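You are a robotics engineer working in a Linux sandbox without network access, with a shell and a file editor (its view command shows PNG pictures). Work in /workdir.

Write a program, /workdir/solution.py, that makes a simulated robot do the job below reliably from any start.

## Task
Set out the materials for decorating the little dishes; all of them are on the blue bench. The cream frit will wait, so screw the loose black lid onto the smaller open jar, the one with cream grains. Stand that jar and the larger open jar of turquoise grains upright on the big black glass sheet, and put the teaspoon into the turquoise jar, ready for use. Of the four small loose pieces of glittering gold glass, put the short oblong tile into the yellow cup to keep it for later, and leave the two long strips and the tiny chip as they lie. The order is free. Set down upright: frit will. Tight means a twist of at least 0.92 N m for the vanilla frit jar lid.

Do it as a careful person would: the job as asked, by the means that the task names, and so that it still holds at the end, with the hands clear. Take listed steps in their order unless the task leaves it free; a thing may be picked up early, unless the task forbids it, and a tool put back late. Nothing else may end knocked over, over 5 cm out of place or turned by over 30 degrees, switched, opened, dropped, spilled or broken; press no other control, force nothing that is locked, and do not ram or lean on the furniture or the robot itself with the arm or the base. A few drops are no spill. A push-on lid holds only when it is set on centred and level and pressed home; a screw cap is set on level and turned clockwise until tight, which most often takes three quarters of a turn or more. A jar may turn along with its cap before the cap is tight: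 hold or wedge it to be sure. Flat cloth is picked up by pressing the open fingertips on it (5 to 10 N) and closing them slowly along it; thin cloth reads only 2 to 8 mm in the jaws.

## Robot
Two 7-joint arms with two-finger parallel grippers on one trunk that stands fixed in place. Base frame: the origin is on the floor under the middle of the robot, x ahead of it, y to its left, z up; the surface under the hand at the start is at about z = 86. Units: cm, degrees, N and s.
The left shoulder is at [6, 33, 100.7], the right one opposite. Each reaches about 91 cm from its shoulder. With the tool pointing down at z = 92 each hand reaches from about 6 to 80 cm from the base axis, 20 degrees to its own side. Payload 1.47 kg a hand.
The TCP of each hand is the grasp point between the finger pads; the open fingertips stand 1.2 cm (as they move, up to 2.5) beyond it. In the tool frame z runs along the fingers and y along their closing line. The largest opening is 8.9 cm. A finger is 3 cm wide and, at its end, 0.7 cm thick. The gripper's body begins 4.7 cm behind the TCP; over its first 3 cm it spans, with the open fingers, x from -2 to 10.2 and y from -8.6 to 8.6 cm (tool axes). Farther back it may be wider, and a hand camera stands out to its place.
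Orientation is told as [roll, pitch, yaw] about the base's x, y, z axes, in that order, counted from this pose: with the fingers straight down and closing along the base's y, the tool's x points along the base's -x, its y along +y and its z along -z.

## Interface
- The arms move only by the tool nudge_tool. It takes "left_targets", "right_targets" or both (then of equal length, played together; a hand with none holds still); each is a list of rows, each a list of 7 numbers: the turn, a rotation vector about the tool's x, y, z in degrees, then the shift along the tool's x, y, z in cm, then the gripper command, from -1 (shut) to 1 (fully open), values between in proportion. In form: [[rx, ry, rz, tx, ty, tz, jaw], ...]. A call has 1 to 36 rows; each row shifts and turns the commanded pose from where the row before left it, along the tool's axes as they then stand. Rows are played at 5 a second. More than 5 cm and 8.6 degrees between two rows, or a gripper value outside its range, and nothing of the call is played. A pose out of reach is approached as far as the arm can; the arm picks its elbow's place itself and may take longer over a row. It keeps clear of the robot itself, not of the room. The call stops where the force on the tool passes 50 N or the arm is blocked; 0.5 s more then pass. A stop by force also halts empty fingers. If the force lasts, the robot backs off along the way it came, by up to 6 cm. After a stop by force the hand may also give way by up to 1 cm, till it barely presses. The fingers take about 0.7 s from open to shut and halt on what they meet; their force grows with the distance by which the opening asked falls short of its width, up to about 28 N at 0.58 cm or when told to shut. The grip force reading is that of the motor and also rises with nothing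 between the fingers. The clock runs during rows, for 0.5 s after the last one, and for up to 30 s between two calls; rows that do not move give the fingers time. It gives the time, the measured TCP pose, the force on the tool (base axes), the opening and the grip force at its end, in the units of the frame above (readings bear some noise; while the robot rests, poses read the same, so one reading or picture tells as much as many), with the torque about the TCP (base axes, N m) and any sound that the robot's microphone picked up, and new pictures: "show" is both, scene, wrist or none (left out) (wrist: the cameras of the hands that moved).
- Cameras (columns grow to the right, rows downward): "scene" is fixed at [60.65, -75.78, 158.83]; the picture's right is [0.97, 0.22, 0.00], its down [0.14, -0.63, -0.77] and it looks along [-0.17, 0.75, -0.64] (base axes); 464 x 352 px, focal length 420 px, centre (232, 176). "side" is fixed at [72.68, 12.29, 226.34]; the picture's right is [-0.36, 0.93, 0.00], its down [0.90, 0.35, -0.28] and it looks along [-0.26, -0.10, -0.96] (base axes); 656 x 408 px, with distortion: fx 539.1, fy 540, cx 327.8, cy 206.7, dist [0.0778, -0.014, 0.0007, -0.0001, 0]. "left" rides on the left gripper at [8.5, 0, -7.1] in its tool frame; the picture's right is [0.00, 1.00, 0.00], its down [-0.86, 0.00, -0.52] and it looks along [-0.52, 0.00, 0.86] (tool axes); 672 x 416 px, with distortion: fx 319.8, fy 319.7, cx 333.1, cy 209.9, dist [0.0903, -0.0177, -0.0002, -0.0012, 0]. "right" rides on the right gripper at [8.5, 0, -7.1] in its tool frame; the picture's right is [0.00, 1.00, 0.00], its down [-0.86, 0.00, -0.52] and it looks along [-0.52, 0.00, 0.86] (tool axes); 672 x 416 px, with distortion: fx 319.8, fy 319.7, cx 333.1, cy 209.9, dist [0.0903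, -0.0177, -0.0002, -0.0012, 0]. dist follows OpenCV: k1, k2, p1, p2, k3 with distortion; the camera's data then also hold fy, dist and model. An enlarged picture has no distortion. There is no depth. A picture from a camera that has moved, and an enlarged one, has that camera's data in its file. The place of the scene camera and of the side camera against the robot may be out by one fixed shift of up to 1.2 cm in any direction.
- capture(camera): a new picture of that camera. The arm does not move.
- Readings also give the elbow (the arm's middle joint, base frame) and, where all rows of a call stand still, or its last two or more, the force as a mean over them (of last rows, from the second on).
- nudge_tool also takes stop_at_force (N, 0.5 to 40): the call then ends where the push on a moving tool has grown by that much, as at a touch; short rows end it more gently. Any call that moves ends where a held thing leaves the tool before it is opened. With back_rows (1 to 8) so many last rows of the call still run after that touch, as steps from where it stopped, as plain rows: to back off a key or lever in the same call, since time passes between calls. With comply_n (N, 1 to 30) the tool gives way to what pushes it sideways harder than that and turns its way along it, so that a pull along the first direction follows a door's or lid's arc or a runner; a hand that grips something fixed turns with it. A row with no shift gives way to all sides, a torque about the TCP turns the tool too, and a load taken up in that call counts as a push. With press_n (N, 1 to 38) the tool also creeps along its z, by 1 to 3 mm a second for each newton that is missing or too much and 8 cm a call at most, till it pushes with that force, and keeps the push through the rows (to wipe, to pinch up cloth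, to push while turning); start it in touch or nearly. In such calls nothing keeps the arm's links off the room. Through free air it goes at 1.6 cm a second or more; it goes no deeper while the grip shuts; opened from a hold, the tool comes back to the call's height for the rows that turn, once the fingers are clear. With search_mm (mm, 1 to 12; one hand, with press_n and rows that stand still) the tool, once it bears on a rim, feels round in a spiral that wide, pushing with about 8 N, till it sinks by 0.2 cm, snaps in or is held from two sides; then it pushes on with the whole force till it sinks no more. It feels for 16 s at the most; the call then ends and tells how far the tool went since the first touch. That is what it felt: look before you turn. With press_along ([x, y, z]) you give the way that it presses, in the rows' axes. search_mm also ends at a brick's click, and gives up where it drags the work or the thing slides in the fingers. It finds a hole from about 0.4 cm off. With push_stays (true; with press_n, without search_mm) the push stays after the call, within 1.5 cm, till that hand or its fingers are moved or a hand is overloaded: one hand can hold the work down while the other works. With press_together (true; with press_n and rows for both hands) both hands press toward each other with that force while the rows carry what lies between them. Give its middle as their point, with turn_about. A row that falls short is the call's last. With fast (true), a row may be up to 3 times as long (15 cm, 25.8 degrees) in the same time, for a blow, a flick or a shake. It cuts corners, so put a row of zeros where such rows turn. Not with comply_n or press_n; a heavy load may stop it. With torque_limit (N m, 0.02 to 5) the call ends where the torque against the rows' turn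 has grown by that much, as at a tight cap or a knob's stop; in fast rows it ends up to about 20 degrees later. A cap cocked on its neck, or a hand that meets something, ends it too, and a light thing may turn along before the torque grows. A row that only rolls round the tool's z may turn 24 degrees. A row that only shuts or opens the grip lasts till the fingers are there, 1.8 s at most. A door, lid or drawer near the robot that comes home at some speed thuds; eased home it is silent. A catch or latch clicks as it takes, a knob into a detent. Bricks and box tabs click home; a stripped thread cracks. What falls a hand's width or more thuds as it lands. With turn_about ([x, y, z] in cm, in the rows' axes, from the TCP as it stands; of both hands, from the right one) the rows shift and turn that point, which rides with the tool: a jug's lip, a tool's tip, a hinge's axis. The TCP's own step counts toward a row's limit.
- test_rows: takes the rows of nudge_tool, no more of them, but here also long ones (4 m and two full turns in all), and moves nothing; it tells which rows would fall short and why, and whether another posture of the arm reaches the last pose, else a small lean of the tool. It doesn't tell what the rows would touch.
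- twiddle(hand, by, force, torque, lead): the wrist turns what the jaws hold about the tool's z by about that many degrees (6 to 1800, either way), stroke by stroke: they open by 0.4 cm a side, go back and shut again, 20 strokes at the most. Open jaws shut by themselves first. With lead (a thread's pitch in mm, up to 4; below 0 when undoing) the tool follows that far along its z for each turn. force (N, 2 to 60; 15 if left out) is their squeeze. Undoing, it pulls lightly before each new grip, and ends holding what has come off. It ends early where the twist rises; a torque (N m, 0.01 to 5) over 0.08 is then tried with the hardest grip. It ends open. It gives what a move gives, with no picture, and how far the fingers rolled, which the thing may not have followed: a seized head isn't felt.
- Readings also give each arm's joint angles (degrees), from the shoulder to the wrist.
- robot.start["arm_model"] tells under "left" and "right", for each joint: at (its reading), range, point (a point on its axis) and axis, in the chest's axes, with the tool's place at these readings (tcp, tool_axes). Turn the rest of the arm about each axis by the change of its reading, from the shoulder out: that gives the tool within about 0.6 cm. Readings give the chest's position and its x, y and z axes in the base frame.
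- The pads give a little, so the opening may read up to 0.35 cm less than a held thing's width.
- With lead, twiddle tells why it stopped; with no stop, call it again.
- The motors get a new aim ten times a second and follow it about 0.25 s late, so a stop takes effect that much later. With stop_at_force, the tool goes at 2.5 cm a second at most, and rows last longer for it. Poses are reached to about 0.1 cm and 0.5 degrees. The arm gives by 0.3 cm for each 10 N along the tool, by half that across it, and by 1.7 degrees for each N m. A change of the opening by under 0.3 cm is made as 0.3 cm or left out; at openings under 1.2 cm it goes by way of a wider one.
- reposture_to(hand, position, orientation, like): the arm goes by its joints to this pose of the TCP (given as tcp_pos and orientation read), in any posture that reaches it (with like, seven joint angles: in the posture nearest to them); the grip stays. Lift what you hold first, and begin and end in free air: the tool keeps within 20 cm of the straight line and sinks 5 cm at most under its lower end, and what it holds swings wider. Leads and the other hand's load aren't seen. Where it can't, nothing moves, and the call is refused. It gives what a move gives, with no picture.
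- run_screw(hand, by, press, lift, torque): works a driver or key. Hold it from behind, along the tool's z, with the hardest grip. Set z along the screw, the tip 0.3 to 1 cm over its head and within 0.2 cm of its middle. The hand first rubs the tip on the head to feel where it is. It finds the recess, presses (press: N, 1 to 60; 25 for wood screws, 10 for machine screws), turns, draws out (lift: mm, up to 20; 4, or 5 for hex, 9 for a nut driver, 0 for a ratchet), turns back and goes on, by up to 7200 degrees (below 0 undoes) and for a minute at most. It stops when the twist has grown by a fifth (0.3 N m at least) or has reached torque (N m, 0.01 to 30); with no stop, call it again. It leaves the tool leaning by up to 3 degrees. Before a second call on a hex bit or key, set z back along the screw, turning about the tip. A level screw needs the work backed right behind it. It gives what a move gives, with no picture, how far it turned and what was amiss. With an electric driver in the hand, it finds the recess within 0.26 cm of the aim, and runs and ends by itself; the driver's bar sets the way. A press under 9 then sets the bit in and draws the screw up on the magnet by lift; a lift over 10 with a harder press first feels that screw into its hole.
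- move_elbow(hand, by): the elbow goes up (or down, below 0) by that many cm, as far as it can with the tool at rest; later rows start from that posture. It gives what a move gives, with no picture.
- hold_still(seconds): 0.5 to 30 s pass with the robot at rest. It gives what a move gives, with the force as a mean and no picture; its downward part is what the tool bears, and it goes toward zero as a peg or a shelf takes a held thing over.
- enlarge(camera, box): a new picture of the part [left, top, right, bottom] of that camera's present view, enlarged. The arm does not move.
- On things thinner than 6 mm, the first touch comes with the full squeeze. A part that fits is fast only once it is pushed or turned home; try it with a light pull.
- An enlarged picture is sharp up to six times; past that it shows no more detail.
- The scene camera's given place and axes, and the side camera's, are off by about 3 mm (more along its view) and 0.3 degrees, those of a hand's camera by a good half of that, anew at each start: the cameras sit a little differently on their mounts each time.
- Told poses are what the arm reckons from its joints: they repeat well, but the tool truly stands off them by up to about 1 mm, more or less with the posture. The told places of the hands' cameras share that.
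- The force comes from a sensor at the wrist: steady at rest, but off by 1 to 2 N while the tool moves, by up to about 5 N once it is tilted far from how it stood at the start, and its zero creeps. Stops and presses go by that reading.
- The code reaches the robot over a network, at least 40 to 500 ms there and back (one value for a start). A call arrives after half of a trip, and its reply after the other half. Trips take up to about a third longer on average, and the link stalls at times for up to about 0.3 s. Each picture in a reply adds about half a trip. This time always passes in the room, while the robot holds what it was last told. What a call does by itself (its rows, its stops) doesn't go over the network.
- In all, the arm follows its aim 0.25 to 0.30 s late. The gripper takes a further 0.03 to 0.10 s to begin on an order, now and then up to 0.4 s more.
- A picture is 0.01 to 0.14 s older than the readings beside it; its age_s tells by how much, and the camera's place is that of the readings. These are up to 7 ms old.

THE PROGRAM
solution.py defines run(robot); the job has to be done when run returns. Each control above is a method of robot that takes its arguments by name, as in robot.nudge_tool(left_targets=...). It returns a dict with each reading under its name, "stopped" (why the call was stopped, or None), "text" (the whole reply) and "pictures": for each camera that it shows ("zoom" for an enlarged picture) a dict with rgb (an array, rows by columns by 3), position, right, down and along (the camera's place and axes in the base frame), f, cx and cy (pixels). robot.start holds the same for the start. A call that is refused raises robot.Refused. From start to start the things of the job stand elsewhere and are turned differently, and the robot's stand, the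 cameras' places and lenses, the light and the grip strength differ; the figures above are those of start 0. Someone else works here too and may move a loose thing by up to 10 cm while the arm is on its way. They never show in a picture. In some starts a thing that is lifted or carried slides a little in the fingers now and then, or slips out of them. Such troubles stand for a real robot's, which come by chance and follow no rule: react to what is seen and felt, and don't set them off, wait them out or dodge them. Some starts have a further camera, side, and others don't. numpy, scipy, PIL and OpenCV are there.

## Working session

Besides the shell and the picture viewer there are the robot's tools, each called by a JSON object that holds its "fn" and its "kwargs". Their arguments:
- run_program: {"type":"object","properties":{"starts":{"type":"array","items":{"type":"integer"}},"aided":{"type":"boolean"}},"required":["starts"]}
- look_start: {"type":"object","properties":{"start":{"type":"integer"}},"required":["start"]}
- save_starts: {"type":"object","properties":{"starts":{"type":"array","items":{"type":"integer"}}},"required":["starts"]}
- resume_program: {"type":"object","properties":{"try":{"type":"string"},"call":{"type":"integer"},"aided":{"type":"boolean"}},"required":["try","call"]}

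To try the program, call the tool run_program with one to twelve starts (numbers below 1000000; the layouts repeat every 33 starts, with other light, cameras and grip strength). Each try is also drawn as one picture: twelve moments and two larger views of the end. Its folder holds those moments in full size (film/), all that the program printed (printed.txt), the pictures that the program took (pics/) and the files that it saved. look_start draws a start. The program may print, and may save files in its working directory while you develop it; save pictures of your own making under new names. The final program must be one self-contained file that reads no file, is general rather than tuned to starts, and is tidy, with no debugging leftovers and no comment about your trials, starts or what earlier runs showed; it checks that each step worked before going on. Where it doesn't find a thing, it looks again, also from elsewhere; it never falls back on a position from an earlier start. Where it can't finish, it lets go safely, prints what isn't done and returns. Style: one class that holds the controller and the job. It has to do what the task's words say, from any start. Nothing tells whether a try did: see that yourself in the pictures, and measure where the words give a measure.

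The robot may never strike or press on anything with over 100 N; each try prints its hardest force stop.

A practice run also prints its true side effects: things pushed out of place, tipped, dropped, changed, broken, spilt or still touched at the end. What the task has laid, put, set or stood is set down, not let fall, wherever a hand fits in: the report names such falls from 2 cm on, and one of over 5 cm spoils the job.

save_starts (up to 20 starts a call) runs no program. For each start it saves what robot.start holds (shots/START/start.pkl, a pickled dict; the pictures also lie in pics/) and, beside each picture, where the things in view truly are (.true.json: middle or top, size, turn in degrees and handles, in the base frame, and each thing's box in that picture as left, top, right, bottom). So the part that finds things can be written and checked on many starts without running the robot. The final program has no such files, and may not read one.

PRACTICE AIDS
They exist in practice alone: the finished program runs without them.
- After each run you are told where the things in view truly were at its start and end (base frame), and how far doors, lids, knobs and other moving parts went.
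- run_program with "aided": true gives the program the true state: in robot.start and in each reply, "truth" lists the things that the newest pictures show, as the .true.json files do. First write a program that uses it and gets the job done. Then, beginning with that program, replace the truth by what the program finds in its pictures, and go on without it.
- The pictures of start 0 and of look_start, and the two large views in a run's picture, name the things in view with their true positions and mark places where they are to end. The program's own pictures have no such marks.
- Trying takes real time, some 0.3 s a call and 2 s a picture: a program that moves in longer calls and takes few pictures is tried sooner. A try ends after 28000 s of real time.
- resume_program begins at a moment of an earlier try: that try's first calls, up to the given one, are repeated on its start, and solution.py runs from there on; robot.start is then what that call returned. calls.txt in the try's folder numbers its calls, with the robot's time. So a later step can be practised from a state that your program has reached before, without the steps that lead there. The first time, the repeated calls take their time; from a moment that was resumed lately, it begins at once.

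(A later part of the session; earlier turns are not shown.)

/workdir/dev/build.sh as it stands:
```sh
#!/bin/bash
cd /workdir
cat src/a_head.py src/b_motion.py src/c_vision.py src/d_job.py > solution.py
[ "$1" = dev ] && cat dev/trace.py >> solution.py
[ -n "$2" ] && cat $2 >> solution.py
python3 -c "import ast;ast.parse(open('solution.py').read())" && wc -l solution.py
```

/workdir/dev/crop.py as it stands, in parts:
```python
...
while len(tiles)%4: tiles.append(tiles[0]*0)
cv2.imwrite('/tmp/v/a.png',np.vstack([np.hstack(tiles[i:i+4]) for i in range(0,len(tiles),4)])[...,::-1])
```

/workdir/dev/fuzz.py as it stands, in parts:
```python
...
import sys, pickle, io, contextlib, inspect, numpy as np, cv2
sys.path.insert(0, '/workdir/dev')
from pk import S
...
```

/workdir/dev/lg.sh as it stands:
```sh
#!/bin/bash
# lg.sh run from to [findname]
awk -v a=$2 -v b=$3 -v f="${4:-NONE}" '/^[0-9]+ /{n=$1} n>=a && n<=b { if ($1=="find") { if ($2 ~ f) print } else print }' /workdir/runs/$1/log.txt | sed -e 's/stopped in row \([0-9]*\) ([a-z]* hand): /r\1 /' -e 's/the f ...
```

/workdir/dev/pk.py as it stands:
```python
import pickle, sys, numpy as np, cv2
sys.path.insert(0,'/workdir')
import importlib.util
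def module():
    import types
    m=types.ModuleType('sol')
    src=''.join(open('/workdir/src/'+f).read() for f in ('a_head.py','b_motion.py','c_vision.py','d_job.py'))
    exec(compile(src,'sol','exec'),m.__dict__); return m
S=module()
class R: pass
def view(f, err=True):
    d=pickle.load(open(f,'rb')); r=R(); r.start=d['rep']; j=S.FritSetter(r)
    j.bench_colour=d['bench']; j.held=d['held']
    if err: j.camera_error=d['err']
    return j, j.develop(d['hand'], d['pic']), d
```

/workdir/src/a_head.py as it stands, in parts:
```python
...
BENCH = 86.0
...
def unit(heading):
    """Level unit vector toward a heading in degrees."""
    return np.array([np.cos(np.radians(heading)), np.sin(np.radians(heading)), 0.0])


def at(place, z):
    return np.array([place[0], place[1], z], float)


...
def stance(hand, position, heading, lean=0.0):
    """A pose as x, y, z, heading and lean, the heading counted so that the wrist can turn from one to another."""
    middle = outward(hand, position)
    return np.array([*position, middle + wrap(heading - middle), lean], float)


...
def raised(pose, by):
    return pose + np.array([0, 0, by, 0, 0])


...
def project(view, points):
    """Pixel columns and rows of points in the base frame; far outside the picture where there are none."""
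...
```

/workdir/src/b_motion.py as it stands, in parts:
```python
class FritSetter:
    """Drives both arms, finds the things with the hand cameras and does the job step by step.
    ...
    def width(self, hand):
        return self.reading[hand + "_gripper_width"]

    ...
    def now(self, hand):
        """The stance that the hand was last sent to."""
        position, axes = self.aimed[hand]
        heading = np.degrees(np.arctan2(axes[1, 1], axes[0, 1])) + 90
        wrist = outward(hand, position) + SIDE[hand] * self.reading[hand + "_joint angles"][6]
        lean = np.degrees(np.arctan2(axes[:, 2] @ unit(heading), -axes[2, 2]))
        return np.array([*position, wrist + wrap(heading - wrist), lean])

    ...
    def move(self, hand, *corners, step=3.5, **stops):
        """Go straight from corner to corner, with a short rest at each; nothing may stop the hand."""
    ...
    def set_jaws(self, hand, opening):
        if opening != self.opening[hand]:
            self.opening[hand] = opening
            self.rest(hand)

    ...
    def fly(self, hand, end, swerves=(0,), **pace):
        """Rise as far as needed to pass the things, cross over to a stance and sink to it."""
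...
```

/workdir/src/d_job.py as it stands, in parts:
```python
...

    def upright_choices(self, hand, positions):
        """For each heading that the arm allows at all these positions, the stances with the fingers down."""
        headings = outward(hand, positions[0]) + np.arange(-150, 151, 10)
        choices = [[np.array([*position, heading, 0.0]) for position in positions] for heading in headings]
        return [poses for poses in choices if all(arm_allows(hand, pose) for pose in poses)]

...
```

{"fn": "run_program", "kwargs": {"starts": [4,16,1,12]}}

```text
start 4: the program ran to its end; ended at 857 s after 341 calls; force stops 0; side effects: none; picture: runs/033_start4/film.png
truly, at the start (base frame, cm): dichroic glass tile middle [66.3, 8.7, 86.4], turned -123.0 degrees; frit cup middle [39.7, 39.8, 88.8], turned -20.0 degrees; vanilla frit jar middle [41.1, -13.9, 90.5], turned -24.0 degrees; big black glass sheet middle [66.4, -5.7, 86.1], turned -90.0 degrees; turquoise frit jar middle [46.2, -34.0, 91.5], turned 44.0 degrees; teaspoon middle [45.6, -47.3, 86.7], turned -17.0 degrees; vanilla frit jar lid middle [41.0, 9.0, 86.8], turned -90.0 degrees; wide dichroic glass strip middle [63.5, 7.9, 86.4], turned 129.0 degrees; small dichroic glass chip middle [66.3, 6.7, 86.4], turned 166.0 degrees; thin dichroic glass strip middle [67.5, 6.5, 86.4], turned 45.0 degrees
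truly, at the end (base frame, cm): dichroic glass tile middle [67.9, 9.0, 87.1], turned -112.0 degrees; frit cup middle [39.7, 39.8, 88.8], turned -20.0 degrees; vanilla frit jar middle [59.5, 0.2, 90.8], turned -135.0 degrees; big black glass sheet middle [66.4, -5.7, 86.1], turned -90.0 degrees; turquoise frit jar middle [58.9, -19.6, 91.8], turned 44.0 degrees; teaspoon middle [58.4, -17.6, 95.3], turned -74.0 degrees; black glass square middle [58.5, -62.5, 86.1], turned -89.0 degrees; fused white glass blank middle [57.2, -75.5, 86.3], turned -92.0 degrees; clear glass square middle [58.5, -50.5, 86.1], turned -93.0 degrees; measuring jug middle [59.5, 86.5, 93.2], turned -90.0 degrees; clear glass strip middle [65.0, 54.5, 86.9], turned -87.0 degrees
Setback in keep_tile: the tile slipped out of the fingers
Setback in keep_tile: the place of the tile could not be confirmed
Setback in keep_tile: the tile is nowhere to be seen
Setback in keep_tile: the tile is nowhere to be seen
Setback in keep_tile: the tile is nowhere to be seen
Setback in keep_tile: the tile is nowhere to be seen
Setback in keep_tile: the tile is nowhere to be seen
Setback in keep_tile: the tile is nowhere to be seen
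Setback in keep_tile: the tile is nowhere to be seen
Not done: the tile is not in the cup.

start 16: the program ran to its end; ended at 492 s after 202 calls; force stops 0; side effects: none; picture: runs/033_start16/film.png
truly, at the start (base frame, cm): dichroic glass tile middle [71.3, 13.7, 86.4], turned -123.0 degrees; frit cup middle [49.6, 23.8, 88.8], turned 33.0 degrees; vanilla frit jar middle [40.6, -5.8, 90.5], turned 83.0 degrees; big black glass sheet middle [71.4, -0.7, 86.1], turned -90.0 degrees; turquoise frit jar middle [52.2, -16.9, 91.5], turned 81.0 degrees; teaspoon middle [36.4, -33.2, 86.7], turned 171.0 degrees; vanilla frit jar lid middle [46.0, 14.0, 86.8], turned -90.0 degrees
truly, at the end (base frame, cm): dichroic glass tile middle [49.5, 24.1, 86.5], turned -132.0 degrees; frit cup middle [49.6, 23.8, 88.8], turned 33.0 degrees; vanilla frit jar middle [64.1, 6.7, 90.8], turned -45.0 degrees; big black glass sheet middle [71.4, -0.7, 86.1], turned -90.0 degrees; turquoise frit jar middle [64.1, -8.1, 91.8], turned 81.0 degrees; teaspoon middle [66.4, -8.4, 95.5], turned 172.0 degrees; vanilla frit jar lid middle [64.1, 6.7, 94.9], turned -110.0 degrees; wide dichroic glass strip middle [68.5, 12.8, 86.4], turned 129.0 degrees; thin dichroic glass strip middle [72.5, 11.5, 86.4], turned 45.0 degrees; big white glass sheet middle [82.6, -12.9, 86.4], turned -90.0 degrees; long clear glass sheet middle [90.9, 20.7, 86.4], turned 53.0 degrees; narrow glue brush middle [97.5, 0.1, 86.4], turned -92.0 degrees; wide wash brush middle [101.5, 12.1, 86.4], turned -88.0 degrees; fused white glass blank middle [62.2, -70.5, 86.3], turned -92.0 degrees; black glass square middle [63.5, -57.5, 86.1], turned -89.0 degrees
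Setback in keep_tile: the tile slipped out of the fingers
The job is done.

start 1: the program ran to its end; ended at 466 s after 186 calls; force stops 0; side effects: none; picture: runs/033_start1/film.png
truly, at the start (base frame, cm): dichroic glass tile middle [66.3, 13.7, 86.4], turned -123.0 degrees; frit cup middle [38.6, 40.0, 88.8], turned 88.0 degrees; vanilla frit jar middle [35.0, 3.8, 90.5], turned -54.0 degrees; big black glass sheet middle [66.4, -0.7, 86.1], turned -90.0 degrees; turquoise frit jar middle [40.7, -19.1, 91.5], turned 102.0 degrees; teaspoon middle [38.2, -33.1, 86.7], turned 136.0 degrees; vanilla frit jar lid middle [41.0, 14.0, 86.8], turned -90.0 degrees
truly, at the end (base frame, cm): dichroic glass tile middle [39.3, 40.6, 86.5], turned -124.0 degrees; frit cup middle [38.9, 40.2, 88.8], turned 88.0 degrees; vanilla frit jar middle [59.5, 4.9, 90.8], turned -172.0 degrees; big black glass sheet middle [66.4, -0.7, 86.1], turned -90.0 degrees; turquoise frit jar middle [59.1, -15.2, 91.8], turned 101.0 degrees; teaspoon middle [60.3, -16.7, 95.1], turned 133.0 degrees; vanilla frit jar lid middle [59.5, 4.9, 94.9], turned -59.0 degrees; wide dichroic glass strip middle [63.5, 12.9, 86.4], turned 129.0 degrees; small dichroic glass chip middle [66.3, 11.7, 86.4], turned 166.0 degrees; thin dichroic glass strip middle [67.5, 11.5, 86.4], turned 45.0 degrees; big white glass sheet middle [77.6, -12.9, 86.4], turned -90.0 degrees; long clear glass sheet middle [85.9, 20.7, 86.4], turned 53.0 degrees; narrow glue brush middle [92.5, 0.1, 86.4], turned -92.0 degrees; fused white glass blank middle [57.2, -70.5, 86.3], turned -92.0 degrees; black glass square middle [58.5, -57.5, 86.1], turned -89.0 degrees; wide wash brush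 middle [96.5, 12.1, 86.4], turned -88.0 degrees
Setback in start_lid: the lid slid in the fingers
The job is done.

start 12: the program ran to its end; ended at 442 s after 191 calls; force stops 0; side effects: none; picture: runs/033_start12/film.png
truly, at the start (base frame, cm): dichroic glass tile middle [66.3, 8.7, 86.4], turned -123.0 degrees; frit cup middle [45.2, 24.8, 88.8], turned 70.0 degrees; vanilla frit jar middle [47.7, -0.4, 90.5], turned 96.0 degrees; big black glass sheet middle [66.4, -5.7, 86.1], turned -90.0 degrees; turquoise frit jar middle [39.2, -13.6, 91.5], turned 45.0 degrees; teaspoon middle [40.6, -48.6, 86.7], turned -142.0 degrees; vanilla frit jar lid middle [41.0, 9.0, 86.8], turned -90.0 degrees
truly, at the end (base frame, cm): dichroic glass tile middle [45.3, 24.5, 86.5], turned -120.0 degrees; frit cup middle [45.3, 24.8, 88.8], turned 70.0 degrees; vanilla frit jar middle [59.3, 0.1, 90.8], turned -45.0 degrees; big black glass sheet middle [66.4, -5.7, 86.1], turned -90.0 degrees; turquoise frit jar middle [58.6, -20.6, 91.8], turned 44.0 degrees; teaspoon middle [60.1, -19.2, 95.1], turned -133.0 degrees; vanilla frit jar lid middle [59.3, 0.1, 94.9], turned -140.0 degrees; wide dichroic glass strip middle [63.5, 7.9, 86.4], turned 129.0 degrees; small dichroic glass chip middle [66.3, 6.7, 86.4], turned 166.0 degrees; thin dichroic glass strip middle [67.5, 6.5, 86.4], turned 45.0 degrees; big white glass sheet middle [77.6, -17.9, 86.4], turned -90.0 degrees; long clear glass sheet middle [85.9, 15.7, 86.4], turned 53.0 degrees; narrow glue brush middle [92.5, -4.9, 86.4], turned -92.0 degrees; black glass square middle [58.5, -62.5, 86.1], turned -89.0 degrees; fused white glass blank middle [57.2, -75.5, 86.3],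 turned -92.0 degrees; clear glass square middle [58.5, -50.5, 86.1], turned -93.0 degrees
truly, parts that move: kiln power switch turns from -13 (shut) to 13 (open) degrees: -13 at the start, -13 to -13 on the way, -13 at the end
Setback in start_lid: the lid slid in the fingers
The job is done.
```

```bash
cd /workdir; W=200 dev/lg.sh 033_start4 0 34 'tile' | cut -c1-200; ls runs/033_start4/*.pkl | head -20 | tr '\n' ' '
```

```text
        find tile {'place': [66.19, 8.79], 'heading': 57.33, 'score': 0.85}
        find tile None
1 12.3 take_turn>to_viewpoint>fly r n36 p=[35.6,-56.04,120.12] o=[0.1,-0.1,90.0] F=[0.0,0.3,-0.1] M=[-0.05,0.0,0.0] w=8.88 g=0.0 q7=58 
2 14.3 take_turn>to_viewpoint>fly r n7 p=[36.01,-61.96,119.84] o=[0.2,0.0,45.2] F=[0.1,0.0,-0.6] M=[0.01,0.03,-0.01] w=8.88 g=0.1 q7=94 
3 15.7 keep_tile>set_jaws l n2 p=[38.64,6.29,119.34] o=[0.0,0.0,0.0] F=[-0.2,-0.3,0.3] M=[0.04,-0.03,0.0] w=2.38 g=0.1 q7=-141 
4 17.2 surveys>to_viewpoint>fly l n4 p=[34.99,12.04,127.0] o=[0.0,0.0,0.0] F=[0.0,-0.2,0.0] M=[0.03,-0.01,-0.01] w=2.38 g=0.1 q7=-145 
5 locate>known>surveys CAP 
        find tile {'place': [66.22, 8.79], 'heading': 57.79, 'score': 0.94}
6 27.5 L>s>fly l n36 p=[41.49,32.86,108.26] o=[0.0,0.2,-90.1] F=[-0.2,-0.4,-0.2] M=[0.05,-0.02,-0.01] w=2.38 g=0.0 q7=84 
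7 30.7 L>s>fly l n13 p=[43.67,39.92,102.0] o=[-0.1,0.1,-0.2] F=[0.0,0.3,0.3] M=[-0.04,0.02,0.0] w=2.38 g=0.0 q7=162 
8 tile_is_kept>L>s CAP 
9 38.7 L>s>fly l n36 p=[63.52,12.54,102.04] o=[0.0,-0.2,94.8] F=[0.0,0.1,0.2] M=[-0.02,-0.01,0.0] w=2.38 g=0.0 q7=-54 
10 41.1 L>s>fly l n9 p=[66.27,8.75,96.97] o=[0.1,0.1,57.7] F=[-0.1,-0.2,0.2] M=[0.03,0.0,0.0] w=2.38 g=0.1 q7=-86 
11 take_tile>L>s CAP 
        find tile {'place': [66.24, 8.87], 'heading': 56.57, 'score': 0.9}
12 47.1 L>s>fly l n25 p=[66.31,8.8,97.08] o=[0.0,-0.1,-123.3] F=[-0.1,0.1,0.3] M=[-0.02,-0.01,0.0] w=2.38 g=0.0 q7=84 
13 take_tile>L>s CAP 
        find tile {'place': [66.19, 8.83], 'heading': 56.91, 'score': 0.9}
14 49.9 take_tile>pinch>land l n9 p=[66.78,9.59,90.12] o=[-0.1,-0.2,-122.9] F=[0.1,-0.2,0.1] M=[0.03,0.02,0.0] w=2.38 g=0.0 q7=84 
15 51.1 take_tile>pinch>land l n3 p=[66.77,9.57,90.14] o=[-0.1,-0.2,-122.9] F=[0.0,-0.1,0.5] M=[0.01,0.0,0.0] w=2.38 g=0.1 q7=84 
16 54.0 pinch>land>touch_down l n17 p=[66.82,9.58,88.82] o=[-0.1,-0.2,-122.9] F=[-0.1,0.1,0.7] M=[-0.01,-0.02,-0.01] w=2.38 g=0.0 q7=84 STOP r11 touch
17 55.0 pinch>grasp>set_jaws l n2 p=[66.82,9.57,88.82] o=[-0.1,-0.2,-122.9] F=[0.2,0.1,0.8] M=[-0.02,0.03,0.0] w=1.82 g=7.6 q7=84 
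18 55.9 take_tile>pinch>grasp l n1 p=[66.82,9.57,88.82] o=[-0.1,-0.2,-122.9] F=[0.2,-0.1,0.7] M=[0.01,0.03,-0.01] w=1.82 g=6.9 q7=84 
19 57.4 keep_tile>take_tile>pinch l n4 p=[66.79,9.62,90.62] o=[-0.1,-0.2,-122.9] F=[0.2,0.0,0.7] M=[0.01,0.03,0.0] w=1.49 g=0.0 q7=84 STOP r4 the held thing left the tool; the commanded pose is now th
20 59.0 take_tile>pinch>check_hold r n0 p=[36.01,-61.96,119.85] o=[0.2,0.0,45.2] F=[0.2,0.3,-0.4] M=[-0.04,0.03,0.0] w=8.88 g=0.1 q7=94 
FREE HANDS
21 61.4 freed>free_hands>withdraw l n9 p=[65.3,10.22,107.02] o=[-0.1,-0.2,-122.9] F=[0.1,0.1,0.5] M=[-0.01,0.02,0.0] w=1.49 g=0.0 q7=82 
22 62.4 take_turn>to_viewpoint>fly r n2 p=[36.01,-61.94,119.96] o=[0.2,0.0,45.2] F=[0.2,0.3,-0.3] M=[-0.04,0.03,-0.01] w=8.88 g=0.0 q7=94 
23 63.6 keep_tile>set_jaws l n2 p=[65.3,10.21,106.99] o=[-0.1,-0.2,-122.9] F=[0.0,-0.2,0.4] M=[0.04,-0.01,0.0] w=2.38 g=0.0 q7=82 
24 66.9 L>s>fly l n13 p=[37.46,36.55,102.01] o=[-0.1,-0.2,-122.9] F=[0.2,-0.3,0.3] M=[0.04,0.03,0.0] w=2.38 g=0.0 q7=49 
25 tile_is_kept>L>s CAP 
26 74.3 surveys>to_viewpoint>fly l n33 p=[34.95,11.98,126.93] o=[0.0,0.1,0.0] F=[0.4,0.0,0.4] M=[0.01,0.07,-0.01] w=2.38 g=0.0 q7=-142 
27 locate>known>surveys CAP 
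        find tile None
28 80.0 surveys>to_viewpoint>fly l n14 p=[45.0,18.0,122.0] o=[0.1,-0.1,89.8] F=[0.0,0.1,0.4] M=[-0.02,0.01,0.0] w=2.38 g=0.0 q7=-68 
29 locate>known>surveys CAP 
        find tile {'place': [42.18, 42.56], 'heading': 87.65, 'score': 0.65}
30 85.7 L>s>fly l n14 p=[42.23,42.62,97.02] o=[0.0,-0.2,87.7] F=[0.1,0.1,0.4] M=[-0.02,0.01,0.0] w=2.38 g=0.1 q7=-95 
31 take_tile>L>s CAP 
        find tile None
32 89.5 surveys>to_viewpoint>fly l n14 p=[44.96,17.99,122.04] o=[-0.1,0.0,89.8] F=[0.0,0.2,0.2] M=[-0.03,0.01,0.0] w=2.38 g=0.1 q7=-68 
33 locate>known>surveys CAP 
        find tile {'place': [42.27, 42.89], 'heading': 91.55, 'score': 0.65}
34 95.3 L>s>fly l n14 p=[42.34,42.93,96.98] o=[-0.2,0.0,91.2] F=[0.4,0.1,0.2] M=[-0.01,0.06,0.0] w=2.38 g=0.1 q7=-93 
runs/033_start4/v000_left.pkl runs/033_start4/v000_right.pkl runs/033_start4/v005_left.pkl runs/033_start4/v008_left.pkl runs/033_start4/v011_left.pkl runs/033_start4/v013_left.pkl runs/033_start4/v025_left.pkl runs/033_start4/v027_left.pkl runs/033_start4/v029_left.pkl runs/033_start4/v031_left.pkl runs/033_start4/v033_left.pkl runs/033_start4/v035_left.pkl runs/033_start4/v038_left.pkl runs/033_start4/v040_left.pkl runs/033_start4/v043_left.pkl runs/033_start4/v045_left.pkl runs/033_start4/v047_left.pkl runs/033_start4/v049_left.pkl runs/033_start4/v052_left.pkl runs/033_start4/v054_left.pkl 
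```

```bash
cd /workdir; cat > /tmp/c.py <<'EOF'
import sys; sys.path.insert(0,'/workdir/dev')
from pk import *
import glob
ims=[]
for f in sorted(glob.glob('/workdir/runs/033_start4/v0[1-6]*_left.pkl')):
    j,v,d=view(f)
    u,w=S.project(v,np.array([[67.0,8.5,86.6]]))
    dist=np.linalg.norm(v['position']-[67,8.5,86.6])
    r=int(v['f']*6/dist)
    if r<u[0]<672-r and r<w[0]<416-r:
        c=d['pic']['rgb'][int(w[0])-r:int(w[0])+r,int(u[0])-r:int(u[0])+r]
        c=cv2.resize(c,(330,330),interpolation=cv2.INTER_CUBIC); cv2.putText(c,f[-13:-9]+' %.0f'%dist,(3,14),0,0.5,(255,255,255))
        ims.append(c)
ims=ims[:6]
while len(ims)<6: ims.append(ims[0]*0)
cv2.imwrite('/tmp/v/a.png',np.vstack([np.hstack(ims[:3]),np.hstack(ims[3:6])])[...,::-1])
EOF
mkdir -p /tmp/v; python3 /tmp/c.py
```

```text
(no output)
```

View /tmp/v/a.png

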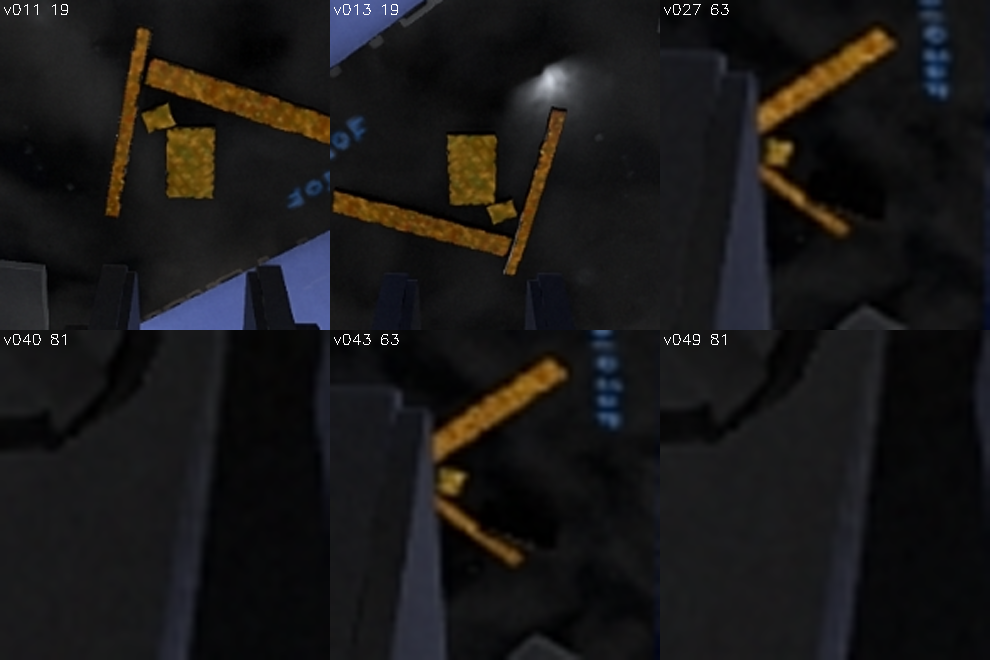

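```bash
cd /workdir; cat > dev/x_edge.py <<'EOF'


def run(robot):
    import pickle
    j = FritSetter(robot); h = "left"
    j.opening[h] = j.width(h)
    j.set_jaws(h, 2.35)
    def shot(tag, place, heading, height=11.0, off=0.0):
        j.fly(h, stance(h, at(place, BENCH + height) - off * unit(heading), heading))
        rep = robot.capture(camera=h)
        pickle.dump(dict(pic=rep["pictures"][h], hand=h, rep={k: v for k, v in j.reading.items() if k not in ('pictures', 'truth')}, held=j.held, err={}, bench={}), open(f'{tag}_{h}.pkl', 'wb'))
        print(tag, [(t["centre"], t["yaw"], t["tilt"]) for t in rep.get("truth", []) if "tile" in t["name"]])
    P = np.array([67.9, 9.0])
    for k, hd in enumerate((57, 12, -22, -77, -122, -170)): shot(f"e{k}", P, hd)
    j.set_jaws(h, 0.0)
    d = unit(-22)
    a = stance(h, at(P, BENCH + 0.3 + 1.2 + 2.45) - 2.2 * d, -112)
    j.fly(h, raised(a, 4)); j.move(h, a, step=0.6); j.move(h, a + [*(2.4 * d), 0, 0], step=0.3); j.move(h, raised(j.now(h), 5))
    j.set_jaws(h, 2.35)
    for k, hd in enumerate((-122, -77, -22, 12, 57)): shot(f"f{k}", P, hd)
EOF
dev/build.sh clean dev/x_edge.py
```

```text
1310 solution.py
```

{"fn": "resume_program", "kwargs": {"try": "033_start4", "call": 21, "aided": true}}

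```text
start 4: the program ran to its end; ended at 96 s after 29 calls; force stops 0; side effects: none; picture: runs/034_start4/film.png
truly, at the start (base frame, cm): dichroic glass tile middle [66.3, 8.7, 86.4], turned -123.0 degrees; frit cup middle [39.7, 39.8, 88.8], turned -20.0 degrees; vanilla frit jar middle [41.1, -13.9, 90.5], turned -24.0 degrees; big black glass sheet middle [66.4, -5.7, 86.1], turned -90.0 degrees; turquoise frit jar middle [46.2, -34.0, 91.5], turned 44.0 degrees; teaspoon middle [45.6, -47.3, 86.7], turned -17.0 degrees; vanilla frit jar lid middle [41.0, 9.0, 86.8], turned -90.0 degrees; wide dichroic glass strip middle [63.5, 7.9, 86.4], turned 129.0 degrees; small dichroic glass chip middle [66.3, 6.7, 86.4], turned 166.0 degrees; thin dichroic glass strip middle [67.5, 6.5, 86.4], turned 45.0 degrees
truly, at the end (base frame, cm): dichroic glass tile middle [68.7, 8.7, 86.7], turned -116.0 degrees; frit cup middle [39.7, 39.8, 88.8], turned -20.0 degrees; vanilla frit jar middle [41.1, -13.9, 90.5], turned -24.0 degrees; big black glass sheet middle [66.4, -5.7, 86.1], turned -90.0 degrees; turquoise frit jar middle [46.2, -34.0, 91.5], turned 44.0 degrees; teaspoon middle [45.6, -47.3, 86.7], turned -17.0 degrees; thin dichroic glass strip middle [67.5, 6.5, 86.4], turned 44.0 degrees; small dichroic glass chip middle [66.3, 6.7, 86.4], turned 166.0 degrees; wide dichroic glass strip middle [63.5, 7.9, 86.4], turned 129.0 degrees; long clear glass sheet middle [85.9, 15.7, 86.4], turned 53.0 degrees; vanilla frit jar lid middle [41.0, 9.0, 86.8], turned -90.0 degrees; narrow glue brush middle [92.5, -4.9, 86.4], turned -92.0 degrees; big white glass sheet middle [77.6, -17.9, 86.4], turned -90.0 degrees; wide wash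 brush middle [96.5, 7.1, 86.4], turned -88.0 degrees; kiln wash jar lid middle [105.0, 13.0, 94.4], turned -90.0 degrees; kiln wash jar middle [105.0, 13.0, 90.4], turned -90.0 degrees
e0 [([67.9, 9.0, 87.1], -112.0, 90)]
e1 [([67.9, 9.0, 87.1], -112.0, 90)]
e2 [([67.9, 9.0, 87.1], -112.0, 90)]
e3 [([67.9, 9.0, 87.1], -112.0, 90)]
e4 [([67.9, 9.0, 87.1], -112.0, 90)]
e5 [([67.9, 9.0, 87.1], -112.0, 90)]
f0 [([68.7, 8.7, 86.7], -116.0, 170)]
f1 [([68.7, 8.7, 86.7], -116.0, 170)]
f2 [([68.7, 8.7, 86.7], -116.0, 170)]
f3 [([68.7, 8.7, 86.7], -116.0, 170)]
f4 [([68.7, 8.7, 86.7], -116.0, 170)]
```

```bash
cd /workdir; ls; wc -l src/*; cat dev/build.sh; cat src/a_head.py
```

```text
dev
pics
runs
shots
solution.py
src
src_015
src_018
src_026
src_029
src_030
src_alt
start0
  208 src/a_head.py
  279 src/b_motion.py
  307 src/c_vision.py
  496 src/d_job.py
 1290 total
#!/bin/bash
cd /workdir
cat src/a_head.py src/b_motion.py src/c_vision.py src/d_job.py > solution.py
[ "$1" = dev ] && cat dev/trace.py >> solution.py
[ -n "$2" ] && cat $2 >> solution.py
python3 -c "import ast;ast.parse(open('solution.py').read())" && wc -l solution.py
"""Set out the frit jars, the teaspoon and the gold tile for decorating the dishes."""
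import contextlib
import functools
import itertools

import cv2
import numpy as np
from scipy.ndimage import gaussian_filter1d
from scipy.optimize import minimize
from scipy.spatial.transform import Rotation

UP = np.array([0.0, 0.0, 1.0])
FINGERS_DOWN = np.diag([-1.0, 1.0, -1.0])
SIDE = {"left": 1, "right": -1}
SHOULDER = np.array([6.0, 33.0, 100.7])
OPEN, FULL_SQUEEZE = 8.87, 1.1
WRIST_RANGE = 160.0
FOLDED, STRETCHED = 13.0, 64.6
BENCH = 86.0
GLASS = 0.3
WORK_AREA = (22.0, 82.0, -72.0, 76.0)
TIGHT, AIMED_TWIST = 0.92, 1.15
SWERVES = (0, 4, -4, 8, -8, 12, -12, 16, -16)

# Stances of the left hand (x, y, z, heading), mirrored for the right; the last one is out of the other's way.
VIEWPOINTS = [(35, 12, 127, 180), (45, 18, 122, -90), (58, 14, 113, 0), (36, 62, 120, 135)]

# The right hand holds the jar from the side; it changes into and out of that posture at a place in free air.
HOLDING_POSTURE = [46, 13, -30, 141, 104, 81, -151]
HOLDING_LEAN, HOLDING_HEIGHT = 85.0, 5.4
FREE_AIR = (40, -15, 114)

# Sizes in cm. "circle" is the radius and height of the edge or collar ring that marks the thing,
# "grip" the height of the TCP over its foot and the width that the fingers meet there.
ROUND = {
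    "cup": dict(radius=3.4, height=5.5, circle=(3.38, 5.5)),
    "lid": dict(radius=3.35, height=1.6, circle=(3.28, 1.6), grip=(2.2, 6.7)),
    "turquoise jar": dict(radius=4.0, height=11.0, circle=(3.41, 9.25), ring=1, grip=(11.4, 6.6)),
    "cream jar": dict(radius=3.7, height=9.0, circle=(3.12, 7.2), ring=-1, grip=(9.5, 6.0)),
    "closed jar": dict(radius=3.7, height=9.4, circle=(3.28, 9.4), grip=(9.7, 6.7)),
}
CREAM_PARTS = ("cream jar", "lid", "closed jar")
# The lid's height over the jar's foot when it is set on the neck, how far the neck then reaches into it, and the pitch.
LID_SEAT, LID_DEPTH, THREAD_PITCH = 8.04, 0.96, 0.4
TILE_LENGTH, TILE_WIDTH = 2.8, 1.8
SPOON_LENGTH, SPOON_WIDTH = 14.0, 0.8
SPOON_OUTLINE = ([-7.0, -6.7, -5.5, -3.0, 0.0, 2.0, 2.5, 3.3, 4.5, 5.8, 6.6, 7.0],
                 [0.1, 0.42, 0.46, 0.36, 0.22, 0.22, 0.7, 1.25, 1.45, 1.2, 0.7, 0.2])


def unit(heading):
    """Level unit vector toward a heading in degrees."""
    return np.array([np.cos(np.radians(heading)), np.sin(np.radians(heading)), 0.0])


def at(place, z):
    return np.array([place[0], place[1], z], float)


def apart(a, b):
    """Level distance between two places."""
    return float(np.hypot(a[0] - b[0], a[1] - b[1]))


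def wrap(angle):
    return (angle + 180.0) % 360.0 - 180.0


def aim(heading, lean=0.0):
    """Tool axes with the camera toward heading and the fingers leaning to the camera's side."""
    return Rotation.from_euler("yz", [lean, heading + 180.0], degrees=True).as_matrix() @ FINGERS_DOWN


def outward(hand, place):
    """The heading from a hand's shoulder to a place: the middle of the wrist's range there."""
    return np.degrees(np.arctan2(place[1] - SHOULDER[1] * SIDE[hand], place[0] - SHOULDER[0]))


def stance(hand, position, heading, lean=0.0):
    """A pose as x, y, z, heading and lean, the heading counted so that the wrist can turn from one to another."""
    middle = outward(hand, position)
    return np.array([*position, middle + wrap(heading - middle), lean], float)


def stretch(hand, place):
    """Level distance from a hand's shoulder to a place."""
    return apart(place, SHOULDER * [1, SIDE[hand], 1])


def arm_length(hand, pose):
    """How far the wrist is from the shoulder at a stance."""
    fingers = aim(*pose[3:])[:, 2]
    arm = pose[:3] - 24.7 * fingers - SHOULDER * [1, SIDE[hand], 1]
    return np.hypot(arm @ fingers, np.linalg.norm(np.cross(arm, fingers)) - 7.6)


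def arm_allows(hand, pose, margin=0.0, wrist=WRIST_RANGE):
    """Whether the wrist can turn to a stance, and the arm fold or stretch to it."""
    return abs(pose[3] - outward(hand, pose)) <= wrist and FOLDED + margin < arm_length(hand, pose) < STRETCHED - margin


def can_lift_at(hand, place):
    """Whether a hand can take a jar from above at a place, or set one down there."""
    return arm_allows(hand, stance(hand, at(place, BENCH + 14), 0), 0.6)


def in_reach(hand, pose, most=99.0):
    """The stance itself or, where the arm cannot stretch to it, the nearest one toward the shoulder."""
    while stretch(hand, pose) > (30 if arm_length(hand, pose) > STRETCHED - 0.6 else most):
        pose = pose - np.array([*0.2 * unit(outward(hand, pose)), 0, 0])
    return pose


def between(start, end, step, turn=7.5):
    """Stances from after start up to end, at most step cm and turn degrees apart."""
    change = abs(end - start)
    count = int(np.ceil(max(np.linalg.norm(change[:3]) / step, change[3:].sum() / turn, 1)))
    return list(np.linspace(start, end, count + 1)[1:])


def raised(pose, by):
    return pose + np.array([0, 0, by, 0, 0])


def astride(hand, thing, reach=0.0, turn=0.0, lean=0.0):
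    """The stance with the fingertips on the bench on both sides of a flat thing, that far along it from its middle."""
    heading = thing["heading"] + turn
    toe = aim(heading, lean) @ [-1.5 * np.sign(lean), 0, tip_reach(2.5)]
    return stance(hand, at(thing["place"], BENCH) + reach * unit(thing["heading"]) - toe, heading, lean)


def tip_reach(width):
    """How far the fingertips stand beyond the TCP at an opening."""
    return float(np.interp(width, [0, 2.5, 3.5, 5, 6.7, 7.4, OPEN], [2.45, 2.47, 2.42, 2.27, 1.91, 1.7, 1.18]))


def hand_boxes(width):
    """The hand as boxes (x0, x1, y0, y1, z0, z1) in the tool frame: the fingers first, then the rest."""
    half, tip = width / 2, tip_reach(width)
    finger = [(-1.5, 1.5, half, half + 0.75, tip - 2.0, tip),
              (-1.5, 1.5, half, half + 1.5, tip - 5.0, tip - 2.0),
              (-1.0, 1.0, half, half / 2 + 6.4, -7.7, tip - 5.0)]
    mirrored = [(a, b, -d, -c, e, f) for a, b, c, d, e, f in finger]
    return finger + mirrored + [(-2.2, 2.2, -5.2, 5.2, -8.0, -4.7), (-3.8, 3.8, -5.2, 5.2, -15.0, -8.0),
                                (7.0, 10.7, -1.4, 1.4, -9.3, -5.6), (3.8, 7.0, -0.6, 0.6, -12.0, -8.0),
                                (-5.5, -3.8, -2.0, 2.0, -12.0, -8.0), (-4.3, 4.3, -4.3, 4.3, -29.0, -15.0)]


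def box_points(box, spacing=1.6):
    axes = [np.linspace(lo, hi, int(np.ceil((hi - lo) / spacing)) + 1) for lo, hi in zip(box[::2], box[1::2])]
    return np.array(list(itertools.product(*axes)))


@functools.lru_cache
def hand_points(width):
    return np.vstack([box_points(box) for box in hand_boxes(width)])


def project(view, points):
    """Pixel columns and rows of points in the base frame; far outside the picture where there are none."""
    rel = np.asarray(points, np.float32) - np.float32(view["position"])
    depth = rel @ np.float32(view["along"])
    scale = 1 / np.maximum(depth, 0.5)
    x, y = rel @ np.float32(view["right"]) * scale, rel @ np.float32(view["down"]) * scale
    unseen = (depth < 0.5) | (x * x + y * y > 3.0)
    k1, k2, p1, p2, k3 = (float(k) for k in view.get("dist", np.zeros(5)))
    r2 = np.minimum(x * x + y * y, 3.0)
    gain = 1 + r2 * (k1 + r2 * (k2 + r2 * k3))
    u = view["cx"] + view["f"] * (x * gain + 2 * p1 * x * y + p2 * (r2 + 2 * x * x))
    v = view["cy"] + view.get("fy", view["f"]) * (y * gain + 2 * p2 * x * y + p1 * (r2 + 2 * y * y))
    return np.where(unseen, -99, u).astype(np.float32), np.where(unseen, -99, v).astype(np.float32)


def sample(view, image, points):
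    """Values of an image of this view at a two-dimensional array of points; zero outside it."""
    return cv2.remap(np.asarray(image, np.float32), *project(view, points), cv2.INTER_LINEAR)


def level_grid(area, step, z):
    """Points of a level plane, rows along x and columns along y."""
    xs, ys = np.meshgrid(np.arange(area[0], area[1], step), np.arange(area[2], area[3], step), indexing="ij")
    return np.dstack([xs, ys, np.full_like(xs, z)]).astype(np.float32)


def around(place, reach):
    return (place[0] - reach, place[0] + reach, place[1] - reach, place[1] + reach)


def offsets(reach, step):
    """The x and y of a square kernel's cells."""
    line = np.arange(-round(reach / step), round(reach / step) + 1) * step
    return np.meshgrid(line, line, indexing="ij")


def beyond_tile(along, across):
    """How far points, counted from the tile's middle, lie outside its outline."""
    return np.maximum(abs(along) - TILE_LENGTH / 2, abs(across) - TILE_WIDTH / 2)


def mean_under(image, kernel):
    kernel = np.asarray(kernel, np.float32)
    return cv2.filter2D(image, -1, kernel / kernel.sum(), borderType=cv2.BORDER_CONSTANT)


def ramp(value, low, high):
    return np.clip((value - low) / (high - low), 0.0, 1.0)
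```

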